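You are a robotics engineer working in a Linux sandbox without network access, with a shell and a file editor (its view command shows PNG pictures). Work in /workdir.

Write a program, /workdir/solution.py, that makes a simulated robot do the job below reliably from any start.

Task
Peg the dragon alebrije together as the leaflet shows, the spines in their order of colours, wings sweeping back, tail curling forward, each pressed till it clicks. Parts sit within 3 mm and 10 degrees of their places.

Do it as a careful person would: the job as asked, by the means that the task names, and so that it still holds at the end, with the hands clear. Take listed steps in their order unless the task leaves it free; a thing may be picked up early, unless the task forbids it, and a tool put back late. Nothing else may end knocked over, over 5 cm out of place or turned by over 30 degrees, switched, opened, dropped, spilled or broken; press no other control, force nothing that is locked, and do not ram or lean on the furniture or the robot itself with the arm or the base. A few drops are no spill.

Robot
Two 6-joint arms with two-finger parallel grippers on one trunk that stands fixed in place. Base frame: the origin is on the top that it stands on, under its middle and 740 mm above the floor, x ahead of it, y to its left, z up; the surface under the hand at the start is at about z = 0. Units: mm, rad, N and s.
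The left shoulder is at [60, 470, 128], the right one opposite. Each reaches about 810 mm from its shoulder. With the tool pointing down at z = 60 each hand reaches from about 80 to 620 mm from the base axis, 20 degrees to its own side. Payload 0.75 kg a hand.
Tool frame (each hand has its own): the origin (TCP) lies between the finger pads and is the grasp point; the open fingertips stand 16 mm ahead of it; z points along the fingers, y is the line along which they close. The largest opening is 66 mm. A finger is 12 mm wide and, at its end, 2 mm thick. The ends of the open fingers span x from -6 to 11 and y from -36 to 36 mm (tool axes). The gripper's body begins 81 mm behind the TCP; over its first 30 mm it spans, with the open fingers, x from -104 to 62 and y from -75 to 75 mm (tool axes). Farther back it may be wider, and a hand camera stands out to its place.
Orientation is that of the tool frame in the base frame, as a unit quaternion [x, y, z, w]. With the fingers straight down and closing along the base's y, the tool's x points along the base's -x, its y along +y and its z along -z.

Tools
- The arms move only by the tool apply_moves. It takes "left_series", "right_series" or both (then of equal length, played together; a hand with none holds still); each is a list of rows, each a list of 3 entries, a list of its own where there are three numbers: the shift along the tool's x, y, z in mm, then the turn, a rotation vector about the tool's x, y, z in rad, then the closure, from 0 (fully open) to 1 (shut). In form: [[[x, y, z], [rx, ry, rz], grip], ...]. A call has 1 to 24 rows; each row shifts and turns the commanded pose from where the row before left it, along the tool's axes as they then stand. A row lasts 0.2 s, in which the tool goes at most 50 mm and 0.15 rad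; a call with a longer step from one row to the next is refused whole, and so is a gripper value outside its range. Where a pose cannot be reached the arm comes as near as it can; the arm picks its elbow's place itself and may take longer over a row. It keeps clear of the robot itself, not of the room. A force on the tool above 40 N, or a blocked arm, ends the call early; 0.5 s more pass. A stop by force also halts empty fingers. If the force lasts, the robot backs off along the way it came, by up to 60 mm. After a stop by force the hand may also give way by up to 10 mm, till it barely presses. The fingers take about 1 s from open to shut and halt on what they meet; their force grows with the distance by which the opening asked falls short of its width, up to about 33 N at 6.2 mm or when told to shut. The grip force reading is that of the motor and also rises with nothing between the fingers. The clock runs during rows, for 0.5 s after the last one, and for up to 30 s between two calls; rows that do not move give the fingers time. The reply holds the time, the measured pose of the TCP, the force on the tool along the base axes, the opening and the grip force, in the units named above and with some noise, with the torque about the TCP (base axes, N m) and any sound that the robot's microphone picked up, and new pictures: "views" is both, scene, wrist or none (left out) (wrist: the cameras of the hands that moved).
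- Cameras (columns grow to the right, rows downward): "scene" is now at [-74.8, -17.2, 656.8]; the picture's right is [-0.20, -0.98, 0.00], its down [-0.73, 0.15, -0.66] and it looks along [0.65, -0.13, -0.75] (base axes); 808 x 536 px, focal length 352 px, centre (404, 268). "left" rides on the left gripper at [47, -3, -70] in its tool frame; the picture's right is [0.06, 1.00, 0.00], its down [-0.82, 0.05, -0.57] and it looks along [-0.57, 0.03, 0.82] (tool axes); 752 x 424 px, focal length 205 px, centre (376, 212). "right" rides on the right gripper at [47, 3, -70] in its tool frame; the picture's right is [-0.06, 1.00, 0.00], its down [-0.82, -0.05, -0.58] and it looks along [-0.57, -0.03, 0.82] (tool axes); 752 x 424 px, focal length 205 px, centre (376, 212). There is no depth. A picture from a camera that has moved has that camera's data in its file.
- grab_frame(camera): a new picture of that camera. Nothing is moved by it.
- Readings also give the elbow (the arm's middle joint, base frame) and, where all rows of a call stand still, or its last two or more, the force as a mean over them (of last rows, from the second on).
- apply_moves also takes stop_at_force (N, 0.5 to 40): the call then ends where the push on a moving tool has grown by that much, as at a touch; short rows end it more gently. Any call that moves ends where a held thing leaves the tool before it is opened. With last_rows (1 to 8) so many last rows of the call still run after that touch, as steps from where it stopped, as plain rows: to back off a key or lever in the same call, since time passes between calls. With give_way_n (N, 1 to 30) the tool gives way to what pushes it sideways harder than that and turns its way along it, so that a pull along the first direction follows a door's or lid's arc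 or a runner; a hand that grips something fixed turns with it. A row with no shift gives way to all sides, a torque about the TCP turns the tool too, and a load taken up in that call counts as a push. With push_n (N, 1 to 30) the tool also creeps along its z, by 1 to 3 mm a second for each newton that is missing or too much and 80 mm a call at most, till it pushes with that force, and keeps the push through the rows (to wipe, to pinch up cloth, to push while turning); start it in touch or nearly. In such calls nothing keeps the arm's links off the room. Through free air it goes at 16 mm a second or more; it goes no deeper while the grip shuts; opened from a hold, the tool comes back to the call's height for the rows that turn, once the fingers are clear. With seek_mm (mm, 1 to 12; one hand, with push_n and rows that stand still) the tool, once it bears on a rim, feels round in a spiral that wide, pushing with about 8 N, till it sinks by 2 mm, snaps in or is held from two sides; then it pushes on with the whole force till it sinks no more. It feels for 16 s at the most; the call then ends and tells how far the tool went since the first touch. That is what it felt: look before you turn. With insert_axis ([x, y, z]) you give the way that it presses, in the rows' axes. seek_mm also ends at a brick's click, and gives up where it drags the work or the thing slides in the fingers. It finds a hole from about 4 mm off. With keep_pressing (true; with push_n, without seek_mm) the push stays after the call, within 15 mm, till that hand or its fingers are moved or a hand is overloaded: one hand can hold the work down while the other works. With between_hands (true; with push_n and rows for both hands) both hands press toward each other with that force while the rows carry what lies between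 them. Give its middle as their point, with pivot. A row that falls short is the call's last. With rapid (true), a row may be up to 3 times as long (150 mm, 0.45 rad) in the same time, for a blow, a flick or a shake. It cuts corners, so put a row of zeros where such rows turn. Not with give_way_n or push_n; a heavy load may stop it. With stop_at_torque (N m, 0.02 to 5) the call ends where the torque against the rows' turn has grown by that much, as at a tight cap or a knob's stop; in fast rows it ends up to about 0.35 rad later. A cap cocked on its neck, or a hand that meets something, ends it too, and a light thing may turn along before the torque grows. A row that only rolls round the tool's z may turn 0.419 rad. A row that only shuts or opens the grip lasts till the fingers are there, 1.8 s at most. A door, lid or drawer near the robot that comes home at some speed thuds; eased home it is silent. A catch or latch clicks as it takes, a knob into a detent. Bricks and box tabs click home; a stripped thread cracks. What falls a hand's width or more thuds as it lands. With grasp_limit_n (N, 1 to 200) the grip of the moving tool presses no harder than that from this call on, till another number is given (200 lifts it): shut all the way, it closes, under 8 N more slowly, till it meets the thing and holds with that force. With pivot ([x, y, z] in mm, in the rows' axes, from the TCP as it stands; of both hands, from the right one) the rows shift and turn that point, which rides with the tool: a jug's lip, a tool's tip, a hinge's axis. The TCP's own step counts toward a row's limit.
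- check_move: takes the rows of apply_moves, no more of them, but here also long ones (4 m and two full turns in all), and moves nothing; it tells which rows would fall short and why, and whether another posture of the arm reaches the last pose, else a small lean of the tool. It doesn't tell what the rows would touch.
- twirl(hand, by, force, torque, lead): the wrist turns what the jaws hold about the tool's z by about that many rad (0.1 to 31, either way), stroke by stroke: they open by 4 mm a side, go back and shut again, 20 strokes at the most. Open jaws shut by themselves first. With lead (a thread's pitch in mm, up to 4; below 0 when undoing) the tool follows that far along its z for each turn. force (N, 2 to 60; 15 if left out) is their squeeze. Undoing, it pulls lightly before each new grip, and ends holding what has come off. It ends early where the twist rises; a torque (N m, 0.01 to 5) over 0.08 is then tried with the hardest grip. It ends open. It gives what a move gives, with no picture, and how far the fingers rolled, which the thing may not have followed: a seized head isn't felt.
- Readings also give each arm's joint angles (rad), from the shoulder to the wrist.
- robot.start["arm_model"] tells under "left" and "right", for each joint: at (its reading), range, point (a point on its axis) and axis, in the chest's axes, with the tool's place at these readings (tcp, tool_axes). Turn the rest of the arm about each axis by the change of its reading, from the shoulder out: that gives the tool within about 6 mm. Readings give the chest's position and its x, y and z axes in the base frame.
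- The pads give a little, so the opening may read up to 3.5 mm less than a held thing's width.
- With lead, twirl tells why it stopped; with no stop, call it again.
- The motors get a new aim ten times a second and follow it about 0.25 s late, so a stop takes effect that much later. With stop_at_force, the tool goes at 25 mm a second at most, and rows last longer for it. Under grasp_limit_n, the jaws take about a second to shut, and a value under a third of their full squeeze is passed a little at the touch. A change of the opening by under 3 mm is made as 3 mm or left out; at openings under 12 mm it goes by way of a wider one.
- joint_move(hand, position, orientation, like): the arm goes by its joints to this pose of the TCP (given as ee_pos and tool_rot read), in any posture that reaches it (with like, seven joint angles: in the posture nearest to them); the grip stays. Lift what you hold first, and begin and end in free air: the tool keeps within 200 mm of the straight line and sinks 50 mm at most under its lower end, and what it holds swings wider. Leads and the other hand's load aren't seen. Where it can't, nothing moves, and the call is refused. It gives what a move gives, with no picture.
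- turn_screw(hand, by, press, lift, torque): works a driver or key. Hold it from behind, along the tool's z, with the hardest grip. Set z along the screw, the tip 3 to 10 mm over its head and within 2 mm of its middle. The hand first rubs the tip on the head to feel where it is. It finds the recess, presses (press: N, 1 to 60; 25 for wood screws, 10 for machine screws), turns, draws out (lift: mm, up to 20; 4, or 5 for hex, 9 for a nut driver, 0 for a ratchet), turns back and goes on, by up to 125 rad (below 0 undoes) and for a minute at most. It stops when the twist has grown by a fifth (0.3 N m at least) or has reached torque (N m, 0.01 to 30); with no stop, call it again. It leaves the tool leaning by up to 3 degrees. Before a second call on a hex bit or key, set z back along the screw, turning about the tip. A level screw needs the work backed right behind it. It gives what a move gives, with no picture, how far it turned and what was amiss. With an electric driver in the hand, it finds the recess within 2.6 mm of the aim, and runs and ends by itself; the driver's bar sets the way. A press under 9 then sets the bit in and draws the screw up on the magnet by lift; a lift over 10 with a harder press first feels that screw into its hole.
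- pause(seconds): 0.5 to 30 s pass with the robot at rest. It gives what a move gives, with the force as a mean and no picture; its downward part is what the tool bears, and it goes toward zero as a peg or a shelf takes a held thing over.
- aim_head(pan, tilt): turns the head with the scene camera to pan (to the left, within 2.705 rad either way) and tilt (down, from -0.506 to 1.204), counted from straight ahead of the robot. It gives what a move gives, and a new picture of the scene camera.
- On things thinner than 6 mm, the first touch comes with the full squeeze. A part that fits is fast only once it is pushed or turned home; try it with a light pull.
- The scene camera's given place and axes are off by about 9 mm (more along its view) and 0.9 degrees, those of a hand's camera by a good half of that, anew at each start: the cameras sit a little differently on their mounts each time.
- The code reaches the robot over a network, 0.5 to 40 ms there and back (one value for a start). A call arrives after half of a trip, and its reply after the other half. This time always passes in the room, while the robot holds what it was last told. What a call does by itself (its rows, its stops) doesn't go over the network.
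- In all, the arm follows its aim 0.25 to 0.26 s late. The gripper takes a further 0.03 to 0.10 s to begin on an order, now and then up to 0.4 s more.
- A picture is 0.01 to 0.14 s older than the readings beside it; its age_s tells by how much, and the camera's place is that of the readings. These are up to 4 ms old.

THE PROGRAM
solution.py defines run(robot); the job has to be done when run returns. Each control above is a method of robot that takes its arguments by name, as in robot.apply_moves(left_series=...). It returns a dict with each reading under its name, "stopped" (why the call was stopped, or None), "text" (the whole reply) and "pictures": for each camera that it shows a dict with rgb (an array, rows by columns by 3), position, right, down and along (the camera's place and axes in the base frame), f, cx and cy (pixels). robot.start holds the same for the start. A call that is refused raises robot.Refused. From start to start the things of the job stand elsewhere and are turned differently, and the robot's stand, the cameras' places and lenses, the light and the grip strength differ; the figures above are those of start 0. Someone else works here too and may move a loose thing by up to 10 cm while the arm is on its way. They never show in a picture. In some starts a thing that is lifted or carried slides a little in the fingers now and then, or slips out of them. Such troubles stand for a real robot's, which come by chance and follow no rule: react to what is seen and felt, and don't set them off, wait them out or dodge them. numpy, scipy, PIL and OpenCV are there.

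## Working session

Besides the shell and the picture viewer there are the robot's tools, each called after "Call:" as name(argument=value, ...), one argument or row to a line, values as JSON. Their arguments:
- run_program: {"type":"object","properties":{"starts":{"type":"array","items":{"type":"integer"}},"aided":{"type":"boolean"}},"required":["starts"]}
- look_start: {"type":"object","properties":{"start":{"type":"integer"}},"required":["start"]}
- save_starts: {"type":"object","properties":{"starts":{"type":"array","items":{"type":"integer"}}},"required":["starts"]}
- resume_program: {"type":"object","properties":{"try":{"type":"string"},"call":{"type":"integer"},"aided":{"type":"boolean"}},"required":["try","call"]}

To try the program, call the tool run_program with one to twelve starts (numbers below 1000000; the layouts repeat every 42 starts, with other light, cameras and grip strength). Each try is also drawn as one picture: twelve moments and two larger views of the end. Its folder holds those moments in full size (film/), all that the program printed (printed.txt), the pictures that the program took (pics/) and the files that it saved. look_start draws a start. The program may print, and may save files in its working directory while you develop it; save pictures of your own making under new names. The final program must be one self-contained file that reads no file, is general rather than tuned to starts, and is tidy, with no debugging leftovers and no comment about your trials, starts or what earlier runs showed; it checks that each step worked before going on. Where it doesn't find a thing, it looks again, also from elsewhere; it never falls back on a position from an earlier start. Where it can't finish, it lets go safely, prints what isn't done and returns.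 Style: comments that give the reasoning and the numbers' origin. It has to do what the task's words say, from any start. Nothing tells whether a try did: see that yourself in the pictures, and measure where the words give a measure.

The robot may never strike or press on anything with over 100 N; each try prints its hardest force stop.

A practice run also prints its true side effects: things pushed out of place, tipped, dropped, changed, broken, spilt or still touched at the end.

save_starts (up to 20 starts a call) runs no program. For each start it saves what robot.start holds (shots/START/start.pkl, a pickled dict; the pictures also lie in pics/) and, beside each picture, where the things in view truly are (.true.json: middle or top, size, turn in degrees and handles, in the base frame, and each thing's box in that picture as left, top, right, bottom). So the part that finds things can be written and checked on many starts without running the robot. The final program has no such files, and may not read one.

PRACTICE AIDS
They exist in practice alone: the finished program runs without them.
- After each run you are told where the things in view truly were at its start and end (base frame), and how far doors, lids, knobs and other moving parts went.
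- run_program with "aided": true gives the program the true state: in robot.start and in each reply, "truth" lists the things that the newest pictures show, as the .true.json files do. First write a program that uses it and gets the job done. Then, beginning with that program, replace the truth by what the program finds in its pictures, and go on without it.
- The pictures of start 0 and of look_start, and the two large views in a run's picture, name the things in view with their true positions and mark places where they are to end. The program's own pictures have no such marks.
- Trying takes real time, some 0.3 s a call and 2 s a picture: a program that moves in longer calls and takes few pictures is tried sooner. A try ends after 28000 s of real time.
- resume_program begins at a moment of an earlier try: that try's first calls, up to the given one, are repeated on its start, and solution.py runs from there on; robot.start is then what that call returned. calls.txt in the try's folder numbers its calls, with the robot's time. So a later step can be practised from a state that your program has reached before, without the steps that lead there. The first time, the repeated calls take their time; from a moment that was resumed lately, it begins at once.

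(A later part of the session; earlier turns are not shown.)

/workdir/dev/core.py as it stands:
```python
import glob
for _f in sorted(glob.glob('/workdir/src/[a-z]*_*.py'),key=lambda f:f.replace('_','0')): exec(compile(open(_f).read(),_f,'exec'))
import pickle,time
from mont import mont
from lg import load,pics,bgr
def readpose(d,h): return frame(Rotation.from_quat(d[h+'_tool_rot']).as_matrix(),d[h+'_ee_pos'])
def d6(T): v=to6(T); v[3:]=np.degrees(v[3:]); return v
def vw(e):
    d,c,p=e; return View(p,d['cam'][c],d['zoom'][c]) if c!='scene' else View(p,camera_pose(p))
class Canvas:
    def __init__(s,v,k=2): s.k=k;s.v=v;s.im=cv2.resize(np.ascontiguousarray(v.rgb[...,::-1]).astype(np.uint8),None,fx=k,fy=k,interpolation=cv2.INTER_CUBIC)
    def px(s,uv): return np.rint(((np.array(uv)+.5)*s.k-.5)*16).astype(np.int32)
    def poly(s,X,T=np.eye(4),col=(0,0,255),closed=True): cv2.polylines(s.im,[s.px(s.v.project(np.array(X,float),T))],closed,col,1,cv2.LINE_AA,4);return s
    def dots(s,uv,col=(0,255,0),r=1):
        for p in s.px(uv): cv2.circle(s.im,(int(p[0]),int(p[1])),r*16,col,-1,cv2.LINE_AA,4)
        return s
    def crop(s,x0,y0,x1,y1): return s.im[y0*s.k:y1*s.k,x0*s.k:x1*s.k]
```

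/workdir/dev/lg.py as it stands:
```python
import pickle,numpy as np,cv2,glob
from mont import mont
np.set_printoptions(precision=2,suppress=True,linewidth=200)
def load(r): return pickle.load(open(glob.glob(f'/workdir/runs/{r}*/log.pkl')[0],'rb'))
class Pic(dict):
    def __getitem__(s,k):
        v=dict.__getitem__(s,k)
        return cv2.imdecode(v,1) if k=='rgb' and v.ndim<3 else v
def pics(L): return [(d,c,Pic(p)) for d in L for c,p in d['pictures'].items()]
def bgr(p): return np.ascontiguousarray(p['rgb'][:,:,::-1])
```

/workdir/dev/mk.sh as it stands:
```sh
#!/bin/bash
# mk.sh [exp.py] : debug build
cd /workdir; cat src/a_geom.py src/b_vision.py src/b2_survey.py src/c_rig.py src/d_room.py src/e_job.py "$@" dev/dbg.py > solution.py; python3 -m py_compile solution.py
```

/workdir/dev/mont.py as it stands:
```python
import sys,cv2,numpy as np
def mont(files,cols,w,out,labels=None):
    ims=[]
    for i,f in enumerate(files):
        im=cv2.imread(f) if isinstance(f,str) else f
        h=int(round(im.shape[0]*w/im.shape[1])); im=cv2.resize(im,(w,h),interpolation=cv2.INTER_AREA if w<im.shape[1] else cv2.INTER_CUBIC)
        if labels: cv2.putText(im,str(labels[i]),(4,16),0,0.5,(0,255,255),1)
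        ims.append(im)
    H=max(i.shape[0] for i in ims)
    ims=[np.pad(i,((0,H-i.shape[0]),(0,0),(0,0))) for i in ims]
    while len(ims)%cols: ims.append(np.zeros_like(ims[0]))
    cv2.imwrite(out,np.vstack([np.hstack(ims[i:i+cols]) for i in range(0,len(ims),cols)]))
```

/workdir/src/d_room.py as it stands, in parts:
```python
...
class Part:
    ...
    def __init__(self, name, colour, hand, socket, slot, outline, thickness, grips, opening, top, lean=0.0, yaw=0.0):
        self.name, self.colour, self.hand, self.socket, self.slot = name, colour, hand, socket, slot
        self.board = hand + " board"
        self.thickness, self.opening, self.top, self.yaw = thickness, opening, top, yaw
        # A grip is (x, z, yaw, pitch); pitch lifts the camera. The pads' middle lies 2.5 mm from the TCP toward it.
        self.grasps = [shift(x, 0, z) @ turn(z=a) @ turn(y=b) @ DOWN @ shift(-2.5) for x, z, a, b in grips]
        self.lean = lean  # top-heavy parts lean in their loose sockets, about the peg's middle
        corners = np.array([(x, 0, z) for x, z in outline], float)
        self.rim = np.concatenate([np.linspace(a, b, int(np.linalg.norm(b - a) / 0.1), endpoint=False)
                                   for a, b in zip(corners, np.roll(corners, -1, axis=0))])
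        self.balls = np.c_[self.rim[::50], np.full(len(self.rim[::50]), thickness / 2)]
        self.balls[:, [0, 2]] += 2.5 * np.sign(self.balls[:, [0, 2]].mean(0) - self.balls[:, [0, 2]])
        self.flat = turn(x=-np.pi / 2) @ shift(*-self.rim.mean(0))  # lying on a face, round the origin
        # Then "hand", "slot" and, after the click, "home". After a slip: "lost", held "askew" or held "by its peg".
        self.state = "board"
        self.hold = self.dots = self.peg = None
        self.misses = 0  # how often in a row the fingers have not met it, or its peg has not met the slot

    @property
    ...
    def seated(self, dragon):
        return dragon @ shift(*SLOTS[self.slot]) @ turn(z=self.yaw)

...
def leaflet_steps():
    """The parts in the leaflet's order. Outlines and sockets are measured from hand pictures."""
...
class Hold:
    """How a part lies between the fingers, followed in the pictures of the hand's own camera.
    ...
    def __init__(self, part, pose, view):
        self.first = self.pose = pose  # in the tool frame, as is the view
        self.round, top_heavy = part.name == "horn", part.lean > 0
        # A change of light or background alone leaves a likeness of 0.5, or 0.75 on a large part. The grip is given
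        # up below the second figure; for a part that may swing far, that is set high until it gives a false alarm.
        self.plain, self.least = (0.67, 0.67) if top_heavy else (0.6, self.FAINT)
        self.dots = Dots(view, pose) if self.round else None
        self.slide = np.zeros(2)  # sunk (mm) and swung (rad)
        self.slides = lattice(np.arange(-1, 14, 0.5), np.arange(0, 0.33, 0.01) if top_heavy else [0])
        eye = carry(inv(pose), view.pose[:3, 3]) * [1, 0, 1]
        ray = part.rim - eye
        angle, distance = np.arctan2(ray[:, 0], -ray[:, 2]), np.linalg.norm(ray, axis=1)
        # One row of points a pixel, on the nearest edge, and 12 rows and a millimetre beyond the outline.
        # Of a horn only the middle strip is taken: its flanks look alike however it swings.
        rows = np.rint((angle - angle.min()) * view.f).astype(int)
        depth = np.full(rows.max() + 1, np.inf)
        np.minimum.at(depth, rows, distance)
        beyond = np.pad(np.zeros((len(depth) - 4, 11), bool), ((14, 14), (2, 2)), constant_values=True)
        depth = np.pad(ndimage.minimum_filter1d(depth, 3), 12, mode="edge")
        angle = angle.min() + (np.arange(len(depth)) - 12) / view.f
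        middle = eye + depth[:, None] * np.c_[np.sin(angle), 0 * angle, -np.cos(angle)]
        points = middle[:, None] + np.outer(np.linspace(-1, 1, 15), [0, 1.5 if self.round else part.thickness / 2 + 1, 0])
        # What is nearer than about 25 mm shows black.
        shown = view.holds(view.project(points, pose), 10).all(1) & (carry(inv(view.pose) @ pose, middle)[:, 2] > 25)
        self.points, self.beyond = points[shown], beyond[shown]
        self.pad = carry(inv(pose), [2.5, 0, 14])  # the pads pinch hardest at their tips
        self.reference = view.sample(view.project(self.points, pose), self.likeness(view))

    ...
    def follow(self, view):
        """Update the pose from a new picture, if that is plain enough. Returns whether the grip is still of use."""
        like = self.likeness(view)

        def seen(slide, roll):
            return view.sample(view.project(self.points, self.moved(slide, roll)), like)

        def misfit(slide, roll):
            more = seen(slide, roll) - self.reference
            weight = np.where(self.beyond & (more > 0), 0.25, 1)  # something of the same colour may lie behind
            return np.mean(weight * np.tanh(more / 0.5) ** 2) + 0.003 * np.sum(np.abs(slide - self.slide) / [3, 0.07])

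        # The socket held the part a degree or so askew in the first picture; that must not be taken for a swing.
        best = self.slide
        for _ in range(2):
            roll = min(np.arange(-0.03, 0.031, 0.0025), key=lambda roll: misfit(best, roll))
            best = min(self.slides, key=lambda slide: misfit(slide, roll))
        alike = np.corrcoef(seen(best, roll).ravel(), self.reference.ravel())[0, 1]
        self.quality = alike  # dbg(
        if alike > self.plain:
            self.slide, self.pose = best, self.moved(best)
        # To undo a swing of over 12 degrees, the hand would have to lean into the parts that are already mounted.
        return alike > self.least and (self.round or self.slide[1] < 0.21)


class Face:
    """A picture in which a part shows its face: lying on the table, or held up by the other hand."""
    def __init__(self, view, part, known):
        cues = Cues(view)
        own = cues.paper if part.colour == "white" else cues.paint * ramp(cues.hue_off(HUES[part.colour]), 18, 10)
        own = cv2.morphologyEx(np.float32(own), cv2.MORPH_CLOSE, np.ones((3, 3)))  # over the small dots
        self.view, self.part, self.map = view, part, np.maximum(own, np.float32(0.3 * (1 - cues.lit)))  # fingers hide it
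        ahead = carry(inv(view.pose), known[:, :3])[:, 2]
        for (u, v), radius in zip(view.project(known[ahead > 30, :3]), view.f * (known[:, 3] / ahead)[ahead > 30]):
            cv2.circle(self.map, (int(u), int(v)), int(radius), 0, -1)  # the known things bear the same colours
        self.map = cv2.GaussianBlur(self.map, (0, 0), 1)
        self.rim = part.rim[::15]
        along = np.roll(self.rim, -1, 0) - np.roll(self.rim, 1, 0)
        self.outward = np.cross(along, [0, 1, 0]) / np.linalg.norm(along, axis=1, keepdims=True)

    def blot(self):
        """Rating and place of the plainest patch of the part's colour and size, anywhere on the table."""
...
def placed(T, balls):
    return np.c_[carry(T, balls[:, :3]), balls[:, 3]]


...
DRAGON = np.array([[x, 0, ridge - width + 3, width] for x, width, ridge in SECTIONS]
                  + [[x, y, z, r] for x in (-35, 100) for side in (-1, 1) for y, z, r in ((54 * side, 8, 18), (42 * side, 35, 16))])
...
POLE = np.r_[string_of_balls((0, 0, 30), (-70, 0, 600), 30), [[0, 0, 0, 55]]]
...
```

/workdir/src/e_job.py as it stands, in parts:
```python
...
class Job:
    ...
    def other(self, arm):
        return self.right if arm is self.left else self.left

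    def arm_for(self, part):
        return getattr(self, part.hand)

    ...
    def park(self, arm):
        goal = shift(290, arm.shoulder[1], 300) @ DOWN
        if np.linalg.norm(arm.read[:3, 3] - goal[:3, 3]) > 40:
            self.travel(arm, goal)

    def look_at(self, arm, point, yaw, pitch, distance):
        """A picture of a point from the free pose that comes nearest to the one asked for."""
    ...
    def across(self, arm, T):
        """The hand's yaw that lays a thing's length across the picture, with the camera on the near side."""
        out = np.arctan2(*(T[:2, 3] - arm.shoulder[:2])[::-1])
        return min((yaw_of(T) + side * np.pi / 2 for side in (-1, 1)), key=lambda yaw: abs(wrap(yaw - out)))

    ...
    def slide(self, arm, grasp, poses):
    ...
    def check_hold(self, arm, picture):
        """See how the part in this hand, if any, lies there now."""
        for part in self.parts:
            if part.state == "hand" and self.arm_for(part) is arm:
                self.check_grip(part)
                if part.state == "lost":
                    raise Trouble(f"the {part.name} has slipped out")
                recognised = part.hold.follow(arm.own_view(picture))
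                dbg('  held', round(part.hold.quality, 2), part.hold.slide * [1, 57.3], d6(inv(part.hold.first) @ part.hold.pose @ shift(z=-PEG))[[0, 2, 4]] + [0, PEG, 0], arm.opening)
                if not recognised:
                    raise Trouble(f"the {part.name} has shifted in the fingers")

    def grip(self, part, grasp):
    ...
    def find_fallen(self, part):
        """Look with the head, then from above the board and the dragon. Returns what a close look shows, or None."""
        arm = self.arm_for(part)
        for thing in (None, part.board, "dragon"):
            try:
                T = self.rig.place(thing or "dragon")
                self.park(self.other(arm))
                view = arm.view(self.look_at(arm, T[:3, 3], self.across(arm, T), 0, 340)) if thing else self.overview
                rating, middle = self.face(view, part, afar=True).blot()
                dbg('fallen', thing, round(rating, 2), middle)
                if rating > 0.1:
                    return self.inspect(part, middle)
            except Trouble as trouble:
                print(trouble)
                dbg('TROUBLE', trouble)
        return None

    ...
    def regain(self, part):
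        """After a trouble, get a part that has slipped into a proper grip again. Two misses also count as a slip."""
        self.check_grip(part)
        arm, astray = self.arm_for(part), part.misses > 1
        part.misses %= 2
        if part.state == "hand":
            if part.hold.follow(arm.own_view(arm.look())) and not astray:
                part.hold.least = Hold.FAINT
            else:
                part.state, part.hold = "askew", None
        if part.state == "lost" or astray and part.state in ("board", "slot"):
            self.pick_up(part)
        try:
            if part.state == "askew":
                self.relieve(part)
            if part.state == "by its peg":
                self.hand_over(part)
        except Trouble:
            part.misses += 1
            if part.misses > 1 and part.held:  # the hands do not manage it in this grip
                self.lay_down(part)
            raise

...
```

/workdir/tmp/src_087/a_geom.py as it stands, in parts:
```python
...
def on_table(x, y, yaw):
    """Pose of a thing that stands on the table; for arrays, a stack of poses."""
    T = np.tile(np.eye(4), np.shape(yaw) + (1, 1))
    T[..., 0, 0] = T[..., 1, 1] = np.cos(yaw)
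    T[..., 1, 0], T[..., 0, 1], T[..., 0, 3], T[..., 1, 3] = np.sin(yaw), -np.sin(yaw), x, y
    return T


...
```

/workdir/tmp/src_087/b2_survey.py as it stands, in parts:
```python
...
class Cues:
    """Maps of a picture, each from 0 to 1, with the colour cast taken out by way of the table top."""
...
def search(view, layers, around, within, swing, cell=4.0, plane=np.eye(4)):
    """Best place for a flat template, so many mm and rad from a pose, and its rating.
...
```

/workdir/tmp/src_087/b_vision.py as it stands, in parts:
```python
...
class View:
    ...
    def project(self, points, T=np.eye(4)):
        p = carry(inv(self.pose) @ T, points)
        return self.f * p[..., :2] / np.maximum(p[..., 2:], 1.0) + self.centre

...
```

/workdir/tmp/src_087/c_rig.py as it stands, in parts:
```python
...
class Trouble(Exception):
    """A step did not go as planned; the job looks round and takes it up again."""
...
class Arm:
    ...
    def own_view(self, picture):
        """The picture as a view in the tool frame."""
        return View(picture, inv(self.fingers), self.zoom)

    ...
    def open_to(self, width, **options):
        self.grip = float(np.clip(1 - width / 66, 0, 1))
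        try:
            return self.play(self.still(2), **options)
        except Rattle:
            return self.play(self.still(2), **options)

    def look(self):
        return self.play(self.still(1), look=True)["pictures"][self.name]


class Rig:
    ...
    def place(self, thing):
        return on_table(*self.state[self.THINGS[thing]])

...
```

```bash
cd /workdir && cat src/c_rig.py
```

```text
# ---------------------------------------------------------------------------
# The arms, and what is learnt about their errors
# ---------------------------------------------------------------------------


class Trouble(Exception):
    """A step did not go as planned; the job looks round and takes it up again."""


class Refusal(Trouble):
    """The robot has refused a call; nothing has moved."""


class Rattle(Trouble):
    """A call has ended because something came loose from the fingers."""


class Arm:
    """One arm. Its "read" poses are those of the motors; "true" ones are corrected by the cameras."""

    def __init__(self, rig, name, first):
        start = rig.robot.start
        model = start["arm_model"][name]
        points = np.array(model["point"], float)
        self.rig, self.name = rig, name
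        self.side = 1 if name == "left" else -1
        self.errors = slice(first, first + 15)  # in the filter: 6 joint offsets, the foot's tilt, the camera's mount and lens
        self.shoulder = points[1] + start["chest position"]
        self.upper, self.fore = np.linalg.norm(points[3] - points[1]), np.linalg.norm(points[5] - points[3])
        self.hand = np.linalg.norm(model["tcp"] - points[5])
        upper = points[3] - points[1]
        self.crank = np.arctan2(upper @ np.cross(model["axis"][1], [0, 0, 1]), upper[2]) - model["at"][1]
        self.take(start)
        self.command, self.grip, self.lags = self.read, 0.0, []
        self.mount = inv(self.read) @ camera_pose(start["pictures"][name])
        self.fingers = inv(self.mount)  # in the camera's frame

    def take(self, reply):
        axes = Rotation.from_quat(reply[self.name + "_tool_rot"]).as_matrix()
        self.read = frame(axes, reply[self.name + "_ee_pos"])
        self.opening, self.angles = reply[self.name + "_grip_width"], list(reply[self.name + "_joint angles"])
        self.force = np.array(reply.get(self.name + "_mean force", reply[self.name + "_force"]), float)

    def forward(self, q):
        T = shift(*self.shoulder) @ turn(z=q[0]) @ turn(y=q[1] + self.crank) @ shift(z=self.upper)
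        T = T @ turn(y=q[2] - self.crank) @ shift(z=self.fore)
        return T @ turn(z=q[3]) @ turn(y=q[4]) @ turn(z=q[5]) @ shift(z=self.hand)

    def joints(self, T):
        """Elbow-up joint angles for a pose or a stack of them; beyond reach, those of the stretched arm."""
        x, y, z = np.moveaxis(T[..., :3, 3] - self.hand * T[..., :3, 2] - self.shoulder, -1, 0)
        bend = (x * x + y * y + z * z - self.upper ** 2 - self.fore ** 2) / (2 * self.upper * self.fore)
        azimuth, bend = np.arctan2(y, x), np.arccos(np.clip(bend, -1, 1))
        lean = np.arctan2(np.hypot(x, y), z) - np.arctan2(self.fore * np.sin(bend), self.upper + self.fore * np.cos(bend))
        # The rows of the tool's axes, turned back through the waist and then through the forearm's slope.
        u, v, w = np.moveaxis(T[..., :3, :3], (-2, -1), (0, 1))
        u, v = np.cos(azimuth) * u + np.sin(azimuth) * v, np.cos(azimuth) * v - np.sin(azimuth) * u
        u, w = np.cos(lean + bend) * u - np.sin(lean + bend) * w, np.cos(lean + bend) * w + np.sin(lean + bend) * u
        return np.array([azimuth, lean - self.crank, bend + self.crank, np.arctan2(v[2], u[2]),
                         np.arccos(np.clip(w[2], -1, 1)), np.arctan2(w[1], -w[0])])

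    def slack(self, T):
        """Least room (rad) to a joint's limit, the stretched elbow or the straight wrist."""
        q = (self.joints(T).T - self.rig.state[self.errors][:6]).T
        return np.min([q[1] + 1.8, 1.22 - q[1], q[2] - 0.4, 3.1 - q[2], 2.0 - abs(q[3]),
                       q[4] - 0.15, 2.199 - q[4], 3.05 - abs(q[5])], axis=0)

    def camera(self, read=None, state=None):
        read = self.read if read is None else read
        error = (self.rig.state if state is None else state)[self.errors]
        q, foot = self.joints(read), shift(*self.shoulder) @ turn(*error[6:8]) @ shift(*-self.shoulder)
        return foot @ self.forward(q + error[:6]) @ inv(self.forward(q)) @ read @ self.mount @ from6(error[8:14])

    def tool(self, read=None):
        return self.camera(read) @ self.fingers

    def reading_for(self, target):
        read = target
        for _ in range(3):
            read = read @ inv(self.tool(read)) @ target
        return read

    def view(self, picture):
        return View(picture, self.camera(), self.zoom)

    def own_view(self, picture):
        """The picture as a view in the tool frame."""
        return View(picture, inv(self.fingers), self.zoom)

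    @property
    def zoom(self):
        return 1 + self.rig.state[self.errors][-1]

    def links(self, T):
        """Shoulder, elbow and wrist."""
        azimuth, lean = self.joints(T)[:2] + [0, self.crank]
        up = np.array([np.cos(azimuth) * np.sin(lean), np.sin(azimuth) * np.sin(lean), np.cos(lean)])
        return np.array([self.shoulder, self.shoulder + self.upper * up, carry(T, [0, 0, -self.hand])])

    def path(self, start, goals, stride=30.0, swing=0.13):
        """Poses along straight lines through the goals; the wrist turns the way that its joints allow."""
        poses = []
        for goal in goals:
            q0, q1, way = self.joints(start), self.joints(goal), goal[:3, 3] - start[:3, 3]
            direct = to6(inv(start) @ goal)
            by_joints = max(np.linalg.norm(direct[3:]), abs(q1[5] - q0[5])) > 0.6

            def between(share):
                turned = self.forward(q0 + share * (q1 - q0)) if by_joints and share < 1 else start @ from6(share * direct)
                return frame(turned[:3, :3], start[:3, 3] + share * way)

            probe = [between(s) for s in np.linspace(0, 1, 7)]
            turning = 6 * max(np.linalg.norm(to6(inv(a) @ b)[3:]) for a, b in zip(probe, probe[1:]))
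            count = int(np.ceil(max(np.linalg.norm(way) / stride, turning / swing) - 0.01))
            poses += [between(k / count) for k in range(1, count + 1)]
            start = goal
        return poses

    def rows(self, goals, stride=30.0, swing=0.13):
        rows, here = [], self.command
        for pose in self.path(here, goals, stride, swing):
            wrist = carry(pose, [0, 0, -self.hand]) - self.shoulder
            beyond = max(1 - (self.upper + self.fore - 4) / np.linalg.norm(wrist), 0)  # the elbow stays a little bent
            step = to6(inv(here) @ shift(*-beyond * wrist) @ pose)
            step[:3] = step[:3].round(1)  # as the robot rounds them
            rows.append([step[:3].tolist(), step[3:].tolist(), self.grip])
            here = here @ from6(step)
        return rows

    def still(self, count):
        return [[[0, 0, 0], [0, 0, 0], self.grip] for _ in range(count)]

    def play(self, rows, look=False, **options):
        """Send rows, 24 to a call."""
        for k in range(0, len(rows), 24):
            views = "wrist" if look and k + 24 >= len(rows) else "none"
            reply = self.rig.call("apply_moves", views=views, **{self.name + "_series": rows[k:k + 24]}, **options)
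            for row in rows[k:k + 24]:
                self.command = self.command @ from6(row[0] + row[1])
            self.heed(reply)
            if "out of reach" in reply["text"]:
                self.by_joints(self.read)  # rows count from the command, which is no longer known
                raise Trouble(f"the {self.name} arm fell short")
        return reply

    def heed(self, reply):
        """After a stop, the robot's command is where the tool is."""
        if reply["stopped"]:
            self.command = self.read
            kind = Rattle if "left the tool" in reply["stopped"] else Trouble
            raise kind(f"the {self.name} arm was stopped ({reply['stopped']})")

    def move(self, *targets, stride=30.0, rest=1, **options):
        return self.play(self.rows([self.reading_for(t) for t in targets], stride) + self.still(rest), **options)

    def shove(self, commands):
        """Go slowly through poses. A thing that rattles in the half-open fingers ends a call; then go on from there."""
        poses = self.path(self.command, commands, 8, 0.05)
        while poses:
            try:
                return self.play(self.rows(poses, 12, 0.1) + self.still(1))
            except Rattle:
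                poses = poses[np.argmin([np.linalg.norm((T - self.read)[:2, 3]) for T in poses]) + 1:]

    def jump(self, command):
        """A short move, by the joints: that repeats to 0.2 mm, while rows scatter by a millimetre."""
        try:
            self.by_joints(command)
        except Refusal:  # close to the arm's own foot, only rows are taken
            dbg('REFUSED', command[:3, 3])
            self.play(self.rows([command]) + self.still(1))

    def by_joints(self, command):
        command = frame(command[:3, :3], command[:3, 3].round())  # the robot takes whole millimetres
        reply = self.rig.call("joint_move", hand=self.name, position=command[:3, 3].tolist(), like=self.angles,
                              orientation=Rotation.from_matrix(command[:3, :3]).as_quat().round(4).tolist())
        self.command = command
        self.heed(reply)

    def lag(self):
        return wrap(self.joints(self.command) - self.joints(self.read))

    def lower(self, command):
        """Come down on a pose from above and from one side, so that friction leaves the same lag each time."""
        out = command[:2, 3] - self.shoulder[:2]
        self.jump(shift(*3 * np.array([out[1], -out[0]]) / np.linalg.norm(out), 16) @ command)
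        self.jump(command)

    def hover(self, target, point, within):
        """Bring the tool to a true pose, with its given point (tool frame) less than so many mm off sideways."""
        # Friction leaves the tool up to a centimetre high or low, much as it did at the last hover near here.
        read, goal = self.reading_for(target), carry(target, point)
        log = []  # dbg(
        q = self.joints(read)
        lag = next((lag for place, lag in self.lags[::-1] if np.linalg.norm(place - goal) < 60), self.lag())
        command, touches = self.forward(q + lag) @ inv(self.forward(q)) @ read, 0
        for attempt in range(7):
            self.lower(command)
            error, tilt = goal - carry(self.tool(), point), to6(target @ inv(self.tool()))[3:]
            log.append(error.round(1).tolist())  # dbg(
            touches += self.force[2] > 13  # friction alone reads about 5 N
            if np.linalg.norm(error) > 14 or np.linalg.norm(tilt) > 0.09 or touches > 2:
                raise Trouble(f"something is in the {self.name} hand's way")
            if attempt < 2 and np.linalg.norm(tilt) > 0.012:
                command = frame(turn(*tilt)[:3, :3] @ command[:3, :3],
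                                self.command[:3, 3] + target[:3, 3] - self.tool()[:3, 3])
            elif np.linalg.norm(error[:2]) < within + 0.05 * attempt and -2.2 < error[2] < 1.5:
                break
            else:
                command = shift(*error) @ (self.command if attempt < 3 else command)
        self.lags.append((goal, self.lag()))
        dbg('  hover', log, np.degrees(tilt))

    def rise(self, height, **options):
        """Straight up after a descent: shoulder, elbow and wrist first turn back through their friction."""
        q = self.joints(self.command)
        self.jump(shift(z=4) @ self.forward(q + [0, -0.015, -0.018, 0, 0.008, 0]) @ inv(self.forward(q)) @ self.command)
        self.jump(shift(z=14) @ self.command)
        return self.play(self.rows([self.towards(self.command, height - 18)], 20) + self.still(1), **options)

    def towards(self, T, height):
        """The pose so much higher, or as high as the arm reaches straight above it."""
        return next((shift(z=z) @ T for z in np.arange(height, 0, -5) if self.slack(shift(z=z) @ T) > 0), T)

    def open_to(self, width, **options):
        self.grip = float(np.clip(1 - width / 66, 0, 1))
        try:
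            return self.play(self.still(2), **options)
        except Rattle:
            return self.play(self.still(2), **options)

    def look(self):
        return self.play(self.still(1), look=True)["pictures"][self.name]


class Rig:
    """The robot, with a Kalman filter over its errors and the places of the things on the table."""
    THINGS = {"dragon": slice(30, 33), "left board": slice(33, 36), "right board": slice(36, 39)}

    def __init__(self, robot):
        self.robot, self.clicked = robot, False
        self.left, self.right = self.arms = Arm(self, "left", 0), Arm(self, "right", 15)
        self.reset()

    def reset(self):
        self.state = np.zeros(39)
        # The stated errors: a few degrees over the joints, half a degree and some mm in a camera's mount.
        arm = [0.015, 0.015, 0.015, 0.03, 0.03, 0.04] + [0.007] * 2 + [7] * 3 + [0.006] * 3 + [0.008]
        self.covariance = np.diag(np.array(arm * 2 + [30, 30, 0.2] * 3, float) ** 2)

    def call(self, name, **arguments):
        try:
            reply = getattr(self.robot, name)(**arguments)
        except self.robot.Refused as refusal:
            raise Refusal(f"the robot refused a move ({refusal})") from None
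        self.clicked |= "snap" in reply["text"]
        for arm in self.arms:
            if arm.name + "_ee_pos" in reply:
                arm.take(reply)
        return reply

    def place(self, thing):
        return on_table(*self.state[self.THINGS[thing]])

    def forget(self, thing, T=None):
        """Treat a thing as moved, to T if that is given."""
        part = self.THINGS[thing]
        if T is not None:
            self.state[part] = T[0, 3], T[1, 3], yaw_of(T)
        self.covariance[part, :] = self.covariance[:, part] = 0
        self.covariance[part, part] = np.diag([30.0, 30.0, 0.2]) ** 2

    def touch(self, thing):
        """A thing that was touched may have slid by a few millimetres."""
        part = self.THINGS[thing]
        self.covariance[part, part] += np.diag([2.0, 2.0, 0.015]) ** 2

    def update(self, eye, thing, seen, evidence):
        """Take in a thing's pose as seen in the frame of a camera.

        Returns False where it fits no flat place on the table, as when the thing is tilted.
        """
        part, zoom, size = self.THINGS[thing], eye.zoom, len(self.state)

        def misfit(x):
            change = to6(inv(eye.camera(state=x) @ from6(x[size:]) @ seen) @ on_table(*x[part]))
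            return evidence @ np.r_[change, (1 + x[eye.errors][-1]) / zoom - 1, 1]

        # A single camera pose scatters by about 0.3 mm and 0.1 degrees round the model.
        scatter = np.diag([0.35] * 3 + [0.002] * 3) ** 2
        for moved in (False, True):
            if moved:
                self.forget(thing, eye.camera() @ seen)
            x = self.state
            for _ in range(2):
                r, J = jacobian(misfit, np.r_[x, np.zeros(6)])
                H = J[:, :size]
                r = r + H @ (self.state - x)
                S = H @ self.covariance @ H.T + J[:, size:] @ scatter @ J[:, size:].T + np.eye(7)
                gain = self.covariance @ H.T @ np.linalg.inv(S)
                x = self.state - gain @ r
            if r @ np.linalg.solve(S, r) < 27:  # chi-square of 7 values, passed once in 3000
                self.state, self.covariance = x, self.covariance - gain @ S @ gain.T
                return True
        return False

    def spread(self, eye, thing):
        """Standard deviations of a thing's expected pose before a camera, allowing for a small push."""
        part, T = self.THINGS[thing], inv(eye.camera()) @ self.place(thing)
        _, J = jacobian(lambda x: to6(inv(eye.camera(state=x) @ T) @ on_table(*x[part])), self.state)
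        return np.sqrt(np.diag(J @ self.covariance @ J.T) + np.array([8, 8, 0.7, 0.004, 0.004, 0.05]) ** 2)
```

```bash
cd /workdir/dev && cat > fb1.py <<'E'
from core import *
import sys
import builtins
def dbg(*a): print(*a)
L=load('090');P=pics(L)
parts=leaflet_steps()
ims=[]
for i in (46,48):
    v=vw(P[i]);c=Cues(v)
    part=parts[13]
    D=on_table(*P[i][0]['state'][30:33])
    for p in parts: p.state='home'
    rims=[placed(p.seated(D),p.balls) for p in parts]
    known=[rim+share*(rim.mean(0)-rim)+[0,0,0,6] for rim in rims for share in (0,.4,.8)]
    f0=Face(v,part,POLE); f=Face(v,part,np.concatenate([POLE]+known+[placed(D,DRAGON)]))
    print(f0.blot(),f.blot())
    uv=v.project(np.array([[274,52,7.]]))[0].astype(int);print(uv)
    b=np.s_[uv[1]-8:uv[1]+8,uv[0]-8:uv[0]+8]
    print(np.percentile(c.hue[b],(10,50,90)),np.percentile(c.saturation[b],(10,50,90)),np.median(v.rgb[b],axis=(0,1)))
    ims+=[bgr(P[i][2]),cv2.cvtColor((f0.map*255).astype(np.uint8),cv2.COLOR_GRAY2BGR),cv2.cvtColor((f.map*255).astype(np.uint8),cv2.COLOR_GRAY2BGR)]
mont(ims,3,600,'/workdir/tmp/m.png',list(range(6)))
E
python fb1.py
```

```text
(np.float32(0.0), array([  20, -760,   10])) (np.float32(0.0), array([  20, -760,   10]))
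[379 286]
[20.43 22.55 29.21] [0.49 0.73 0.87] [193.5  93.   41. ]
(np.float32(0.25796238), array([248, -56,  10])) (np.float32(0.0), array([  20, -760,   10]))
[402 209]
[ 22.71 214.71 268.06] [0.02 0.06 0.12] [31. 33. 37.]
```

View /workdir/tmp/m.png

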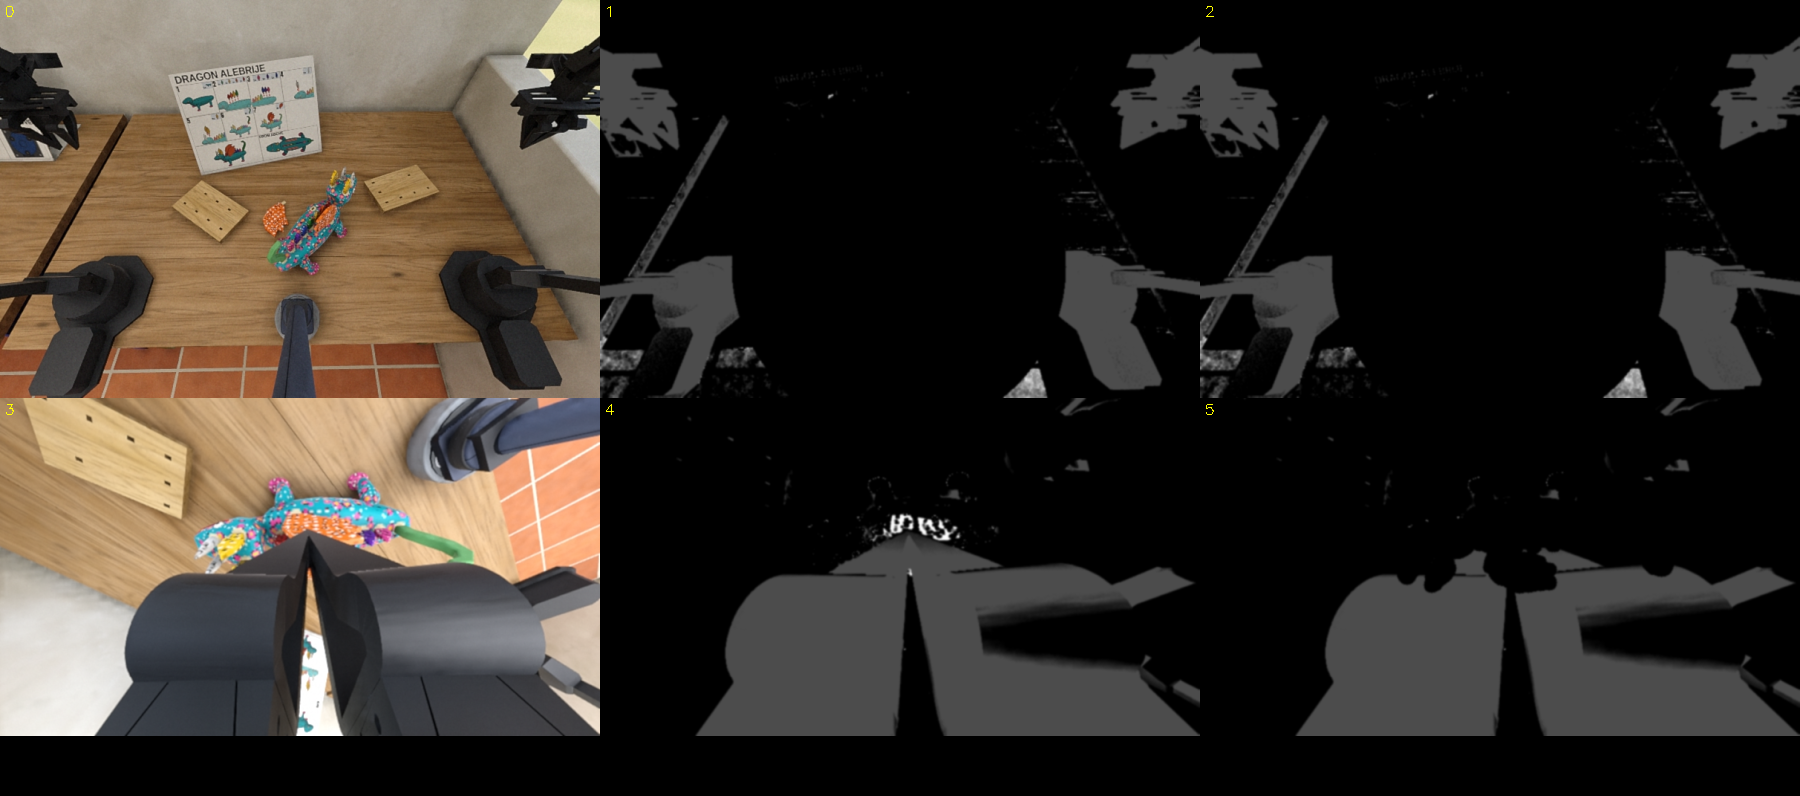

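```bash
cd /workdir && cat > dev/hq.py <<'E'
import glob,re,sys,numpy as np
rows=[]
for g in sys.argv[1:]:
  for f in sorted(glob.glob(f'/workdir/runs/{g}*/dbg.txt')):
    name=None
    for l in open(f):
        m=re.search(r'===== (.*) (\w+)$',l)
        if m: name=m.group(1)
        m=re.search(r'held ([-\d.]+) \[ *([-\d.]+) +([-\d.]+) *\]',l)
        if m and name in('wing','tail'): rows.append((float(m.group(1)),float(m.group(2)),float(m.group(3)),name,f.split('/')[-2],l[:12]))
print(len(rows))
for k,rev in((0,False),(1,True),(2,True)):
    print('--',k)
    for r in sorted(rows,key=lambda r:r[k],reverse=rev)[:9]: print(r)
E
python dev/hq.py 047 052 056 067
```

```text
474
-- 0
(0.31, 5.5, 18.34, 'wing', '067_start1048', '[854 1107]  ')
(0.32, 5.5, 18.34, 'wing', '067_start1048', '[791 1054]  ')
(0.36, 5.5, 18.34, 'wing', '067_start1048', '[751 1019]  ')
(0.38, 5.5, 18.34, 'wing', '067_start1048', '[813 1072]  ')
(0.38, 5.5, 18.34, 'wing', '067_start1048', '[826 1084]  ')
(0.4, 5.5, 18.34, 'wing', '067_start1048', '[764 1030]  ')
(0.41, 5.5, 18.34, 'wing', '067_start1048', '[588 865]   ')
(0.41, 5.5, 18.34, 'wing', '067_start1048', '[619 892]   ')
(0.41, 5.5, 18.34, 'wing', '067_start1048', '[870 1121]  ')
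-- 1
(0.91, 6.0, 9.74, 'tail', '067_start1042', '[509 828]   ')
(0.91, 5.5, 10.31, 'tail', '067_start1042', '[511 831]   ')
(0.75, 5.5, 18.34, 'wing', '067_start1048', '[567 841]   ')
(0.53, 5.5, 18.34, 'wing', '067_start1048', '[568 846]   ')
(0.52, 5.5, 18.34, 'wing', '067_start1048', '[570 849]   ')
(0.48, 5.5, 18.34, 'wing', '067_start1048', '[581 859]   ')
(0.41, 5.5, 18.34, 'wing', '067_start1048', '[588 865]   ')
(0.48, 5.5, 18.34, 'wing', '067_start1048', '[605 880]   ')
(0.45, 5.5, 18.34, 'wing', '067_start1048', '[612 886]   ')
-- 2
(0.75, 5.5, 18.34, 'wing', '067_start1048', '[567 841]   ')
(0.53, 5.5, 18.34, 'wing', '067_start1048', '[568 846]   ')
(0.52, 5.5, 18.34, 'wing', '067_start1048', '[570 849]   ')
(0.48, 5.5, 18.34, 'wing', '067_start1048', '[581 859]   ')
(0.41, 5.5, 18.34, 'wing', '067_start1048', '[588 865]   ')
(0.48, 5.5, 18.34, 'wing', '067_start1048', '[605 880]   ')
(0.45, 5.5, 18.34, 'wing', '067_start1048', '[612 886]   ')
(0.41, 5.5, 18.34, 'wing', '067_start1048', '[619 892]   ')
(0.54, 5.5, 18.34, 'wing', '067_start1048', '[634 905]   ')
```

```bash
cd /workdir && sed -i "s/^print(len(rows))/rows=[r for r in rows if r[4] not in ('067_start1048',)];print(len(rows))/" dev/hq.py && python dev/hq.py 047 052 056 067
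```

```text
437
-- 0
(0.77, 0.5, 4.58, 'wing', '047_start13', '[543 793]   ')
(0.77, 0.5, 2.87, 'wing', '052_start1024', '[567 845]   ')
(0.77, 0.0, 0.0, 'wing', '056_start1037', '[510 748]   ')
(0.77, 0.5, 4.58, 'wing', '067_start1046', '[495 754]   ')
(0.78, 0.0, 0.0, 'wing', '052_start1024', '[536 794]   ')
(0.78, 0.0, 0.0, 'wing', '056_start1037', '[508 745]   ')
(0.78, 0.5, 4.58, 'wing', '067_start1046', '[497 757]   ')
(0.79, 0.0, 0.0, 'wing', '047_start36', '[603 888]   ')
(0.8, 0.5, 4.58, 'wing', '047_start13', '[541 790]   ')
-- 1
(0.91, 6.0, 9.74, 'tail', '067_start1042', '[509 828]   ')
(0.91, 5.5, 10.31, 'tail', '067_start1042', '[511 831]   ')
(0.94, 4.5, 5.73, 'tail', '067_start1009', '[530 761]   ')
(0.94, 3.5, 4.58, 'tail', '047_start2', '[482 724]   ')
(0.94, 3.5, 5.16, 'tail', '047_start2', '[484 727]   ')
(0.95, 3.0, 4.01, 'tail', '052_start1028', '[480 704]   ')
(0.97, 3.0, 0.0, 'tail', '067_start1044', '[488 715]   ')
(0.94, 2.5, 5.16, 'tail', '047_start4', '[453 659]   ')
(0.95, 2.5, 5.16, 'tail', '047_start4', '[455 661]   ')
-- 2
(0.91, 5.5, 10.31, 'tail', '067_start1042', '[511 831]   ')
(0.91, 6.0, 9.74, 'tail', '067_start1042', '[509 828]   ')
(0.9, 0.5, 9.17, 'wing', '067_start1045', '[575 857]   ')
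(0.89, 0.0, 8.02, 'wing', '067_start1045', '[573 854]   ')
(0.88, 1.0, 5.73, 'wing', '047_start6', '[541 811]   ')
(0.94, 4.5, 5.73, 'tail', '067_start1009', '[530 761]   ')
(0.93, 2.5, 5.73, 'tail', '067_start1047', '[493 717]   ')
(0.93, 2.5, 5.73, 'tail', '067_start1047', '[495 719]   ')
(0.94, 3.5, 5.16, 'tail', '047_start2', '[484 727]   ')
```

```bash
cd /workdir && python - <<'E'
import re
def sub(f,a,b):
    s=open(f).read(); assert s.count(a)==1,(f,a,s.count(a)); open(f,'w').write(s.replace(a,b))
d,e='src/d_room.py','src/e_job.py'
sub(d,'''        self.round, top_heavy = part.name == "horn", part.lean > 0
        # A change of light or background alone leaves a likeness of 0.5, or 0.75 on a large part. The grip is given
        # up below the second figure; for a part that may swing far, that is set high until it gives a false alarm.
        self.plain, self.least = (0.67, 0.67) if top_heavy else (0.6, self.FAINT)
''','''        self.round, top_heavy = part.name == "horn", part.lean > 0
        # A change of light or background alone leaves a likeness of 0.5, or 0.75 on a large part.
        # The pose is updated above the first figure, and the grip is given up below the second.
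        self.plain, self.least = (0.67, 0.67) if top_heavy else (0.6, self.FAINT)
        # To undo a swing of over 12 degrees, the hand would have to lean into the parts that are already mounted.
        # A still larger swing looks like deep sinking.
        self.limits = (10, 0.21) if top_heavy else np.inf
''')
sub(d,'''        # To undo a swing of over 12 degrees, the hand would have to lean into the parts that are already mounted.
        return alike > self.least and (self.round or self.slide[1] < 0.21)
''','''        return alike > self.least and np.all(self.slide < self.limits)
''')
sub(d,'''        for (u, v), radius in zip(view.project(known[ahead > 30, :3]), view.f * (known[:, 3] / ahead)[ahead > 30]):
''','''        far = ahead > 4 * known[:, 3]  # a nearer ball, such as the head's own pole, does not show as a circle
        for (u, v), radius in zip(view.project(known[far, :3]), view.f * known[far, 3] / ahead[far]):
''')
sub(e,'''                if not recognised:
                    raise Trouble(f"the {part.name} has shifted in the fingers")
''','''                if not recognised:  # a top-heavy part may have swung far, which a second look could misread
                    part.misses = 2 if part.lean else part.misses + 1
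                    raise Trouble(f"the {part.name} has shifted in the fingers")
''')
sub(e,'''        arm, astray = self.arm_for(part), part.misses > 1
        part.misses %= 2
        if part.state == "hand":
            if part.hold.follow(arm.own_view(arm.look())) and not astray:
                part.hold.least = Hold.FAINT
            else:
                part.state, part.hold = "askew", None
''','''        astray = part.misses > 1
        part.misses %= 2
        if astray and part.state == "hand":
            part.state, part.hold = "askew", None
''')
sub(e,'''        """Look with the head, then from above the board and the dragon. Returns what a close look shows, or None."""
        arm = self.arm_for(part)
        for thing in (None, part.board, "dragon"):
            try:
                T = self.rig.place(thing or "dragon")
                self.park(self.other(arm))
                view = arm.view(self.look_at(arm, T[:3, 3], self.across(arm, T), 0, 340)) if thing else self.overview
''','''        """Look with the head, then from above the board and the dragon. Returns what a close look shows, or None."""
        own = getattr(self, part.board.split()[0])
        for arm, thing in ((None, None), (own, part.board), (own, "dragon"), (self.other(own), "dragon")):
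            try:
                view = self.overview
                if arm:
                    T = self.rig.place(thing)
                    self.park(self.other(arm))
                    arm.open_to(66)
                    view = arm.view(self.look_at(arm, T[:3, 3], self.across(arm, T), 0, 340))
''')
sub(d,'''        self.misses = 0  # how often in a row the fingers have not met it, or its peg has not met the slot
''','''        self.misses = 0  # how often in a row it has not been where it should: in the fingers, or over the slot
''')
E
cat dev/inj.py dev/x3.py dev/r8.py; cd dev; python fb1.py
```

```text
# fault injection: FAULTS = {part index: ('drop', share of the way to the dragon | xy, height) | ('swing', degrees, mm sunk)}
_insert=Job.insert;_grip=Job.grip;_DONE=set()
def _after(arm,part):
    arm.look()
    dbg('  after',arm.opening,[(t['name'],t['centre'],t['yaw'],t['tilt']) for t in _LOG[-1].get('truth',[]) if part.name in t['name'] and 'board' not in t['name']])
def _ins(self,part):
    k=self.parts.index(part)
    if k in FAULTS and k not in _DONE and FAULTS[k][0]=='drop':
        _DONE.add(k);arm=self.arm_for(part);kind,share,hz=FAULTS[k]
        if share:
            T=arm.tool();G=part.seated(self.rig.place('dragon'))
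            P=T.copy();P[:2,3]=share if np.ndim(share) else P[:2,3]+share*(G-T)[:2,3];P[2,3]=hz
            self.travel(arm,P)
        dbg('INJECT',FAULTS[k])
        arm.open_to(25);arm.open_to(0);_after(arm,part)
    return _insert(self,part)
def _grp(self,part,grasp):
    import inspect
    hold=_grip(self,part,grasp);k=self.parts.index(part)
    if k in FAULTS and k not in _DONE and FAULTS[k][0]=='swing' and inspect.stack()[1].function=='pick':
        _DONE.add(k);arm=self.arm_for(part);kind,deg,sunk=FAULTS[k]
        dbg('INJECT',FAULTS[k])
        arm.open_to(part.opening)
        arm.move(arm.tool()@hold.pose@inv(hold.moved([sunk,np.radians(deg)])),stride=10)
        arm.open_to(0);_after(arm,part)
    return hold
Job.insert=_ins;Job.grip=_grp
FAULTS={11:('swing',30,6),12:('drop',0,0),13:('swing',25,5)}
def run(robot):
    import glob,re
    for f in glob.glob('/workdir/runs/067_*/dbg.txt'):
        folder=f.split('/')[-2]
        for n,t in re.findall(r'\[(\d+) (\d+)\] =====',open(f).read()):
            n,t=int(n),int(t)
            if abs(t-robot.start['time'])>3: continue
            try: d=_pk.load(open(f'/workdir/runs/{folder}/snap_{n}.pkl','rb'))
            except FileNotFoundError: continue
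            if all(np.abs(d['arms'][i]['read'][:3,3]-robot.start[h+'_ee_pos']).max()<6 for i,h in enumerate(('left','right'))): break
        else: continue
        break
    else: print('no match');return
    job=restore(robot,folder+'/',n)
    for a in job.rig.arms: a.take(robot.start)
    todo=[p for p in job.parts if p.state!='home'][:3]
    for p in todo:
        job.persist(p)
        if p.state!='home':
            try: job.let_go();job.get_clear()
            except Trouble: pass
            p.state='gone'
    job.get_clear()
    print(folder,[(p.name,p.state) for p in todo])
(np.float32(0.55236363), array([248,  68,  10])) (np.float32(0.55521137), array([248,  68,  10]))
[379 286]
[20.43 22.55 29.21] [0.49 0.73 0.87] [193.5  93.   41. ]
(np.float32(0.25796238), array([248, -56,  10])) (np.float32(0.0), array([  20, -760,   10]))
[402 209]
[ 22.71 214.71 268.06] [0.02 0.06 0.12] [31. 33. 37.]
```

```bash
cd /workdir && echo "FAULTS={11:('drop',0.5,200),12:('swing',20,3),13:('swing',25,5)}" > dev/x3.py && bash dev/mk.sh dev/r8.py dev/x3.py dev/inj.py && python -m py_compile solution.py
```

```text
(no output)
```

Call:
resume_program(
  try="067_start1047",
  call=462,
  aided=true,
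)

```text
start 1047: the program ran to its end; ended at 1201 s after 323 calls; force stops 0; side effects: none; picture: runs/091_start1047/film.png
truly, at the start (base frame, mm): dragon body middle [241.0, -72.0, 62.0], turned -158.0 degrees; red spine middle [353.0, 280.0, 28.0], turned -126.0 degrees; orange spine middle [290.0, 295.0, 31.0], turned -126.0 degrees; yellow spine middle [294.0, 199.0, 34.0], turned -126.0 degrees; green spine middle [231.0, 214.0, 35.0], turned -126.0 degrees; blue spine middle [319.0, 335.0, 34.0], turned -126.0 degrees; purple spine middle [324.0, 239.0, 31.0], turned -126.0 degrees; pink spine middle [260.0, 254.0, 28.0], turned -126.0 degrees; white horn middle [352.0, -370.0, 34.0], turned -70.0 degrees; yellow ear middle [318.0, -276.0, 39.0], turned -70.0 degrees; orange wing middle [366.0, -293.0, 56.0], turned -70.0 degrees; white horn middle [369.0, -417.0, 34.0], turned -70.0 degrees; yellow ear middle [335.0, -323.0, 39.0], turned -70.0 degrees; orange wing middle [404.0, -279.0, 56.0], turned -70.0 degrees; green tail middle [427.0, -388.0, 63.0], turned -70.0 degrees; wing drying board middle [376.0, -335.0, 9.0], turned -70.0 degrees
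truly, at the end (base frame, mm): dragon body middle [230.0, -56.0, 62.0], turned 140.0 degrees; red spine middle [258.0, -80.0, 96.0], turned 140.0 degrees; orange spine middle [240.0, -64.0, 101.0], turned 139.0 degrees; yellow spine middle [221.0, -48.0, 104.0], turned 140.0 degrees; green spine middle [202.0, -33.0, 105.0], turned 140.0 degrees; blue spine middle [183.0, -17.0, 103.0], turned 140.0 degrees; purple spine middle [165.0, -1.0, 99.0], turned 140.0 degrees; pink spine middle [146.0, 15.0, 94.0], turned 140.0 degrees; white horn middle [314.0, -144.0, 137.0], turned 142.0 degrees; yellow ear middle [282.0, -126.0, 145.0], turned 140.0 degrees; orange wing middle [236.0, -23.0, 125.0], turned 140.0 degrees; white horn middle [331.0, -123.0, 137.0], turned 144.0 degrees; yellow ear middle [308.0, -95.0, 145.0], turned 140.0 degrees; orange wing middle [198.0, -67.0, 125.0], turned 140.0 degrees; green tail middle [111.0, 44.0, 124.0], turned 139.0 degrees; wing drying board middle [376.0, -334.0, 9.0], turned -69.0 degrees
tail: the tail has slipped out
wing: the right arm was stopped (stopped in row 5 (right hand): the held thing left the tool; the commanded pose is now the measured one)
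wing: the wing has shifted in the fingers
wing: the wing has shifted in the fingers
wing: the wing has shifted in the fingers
067_start1047 [('tail', 'home'), ('wing', 'home'), ('wing', 'home')]
```

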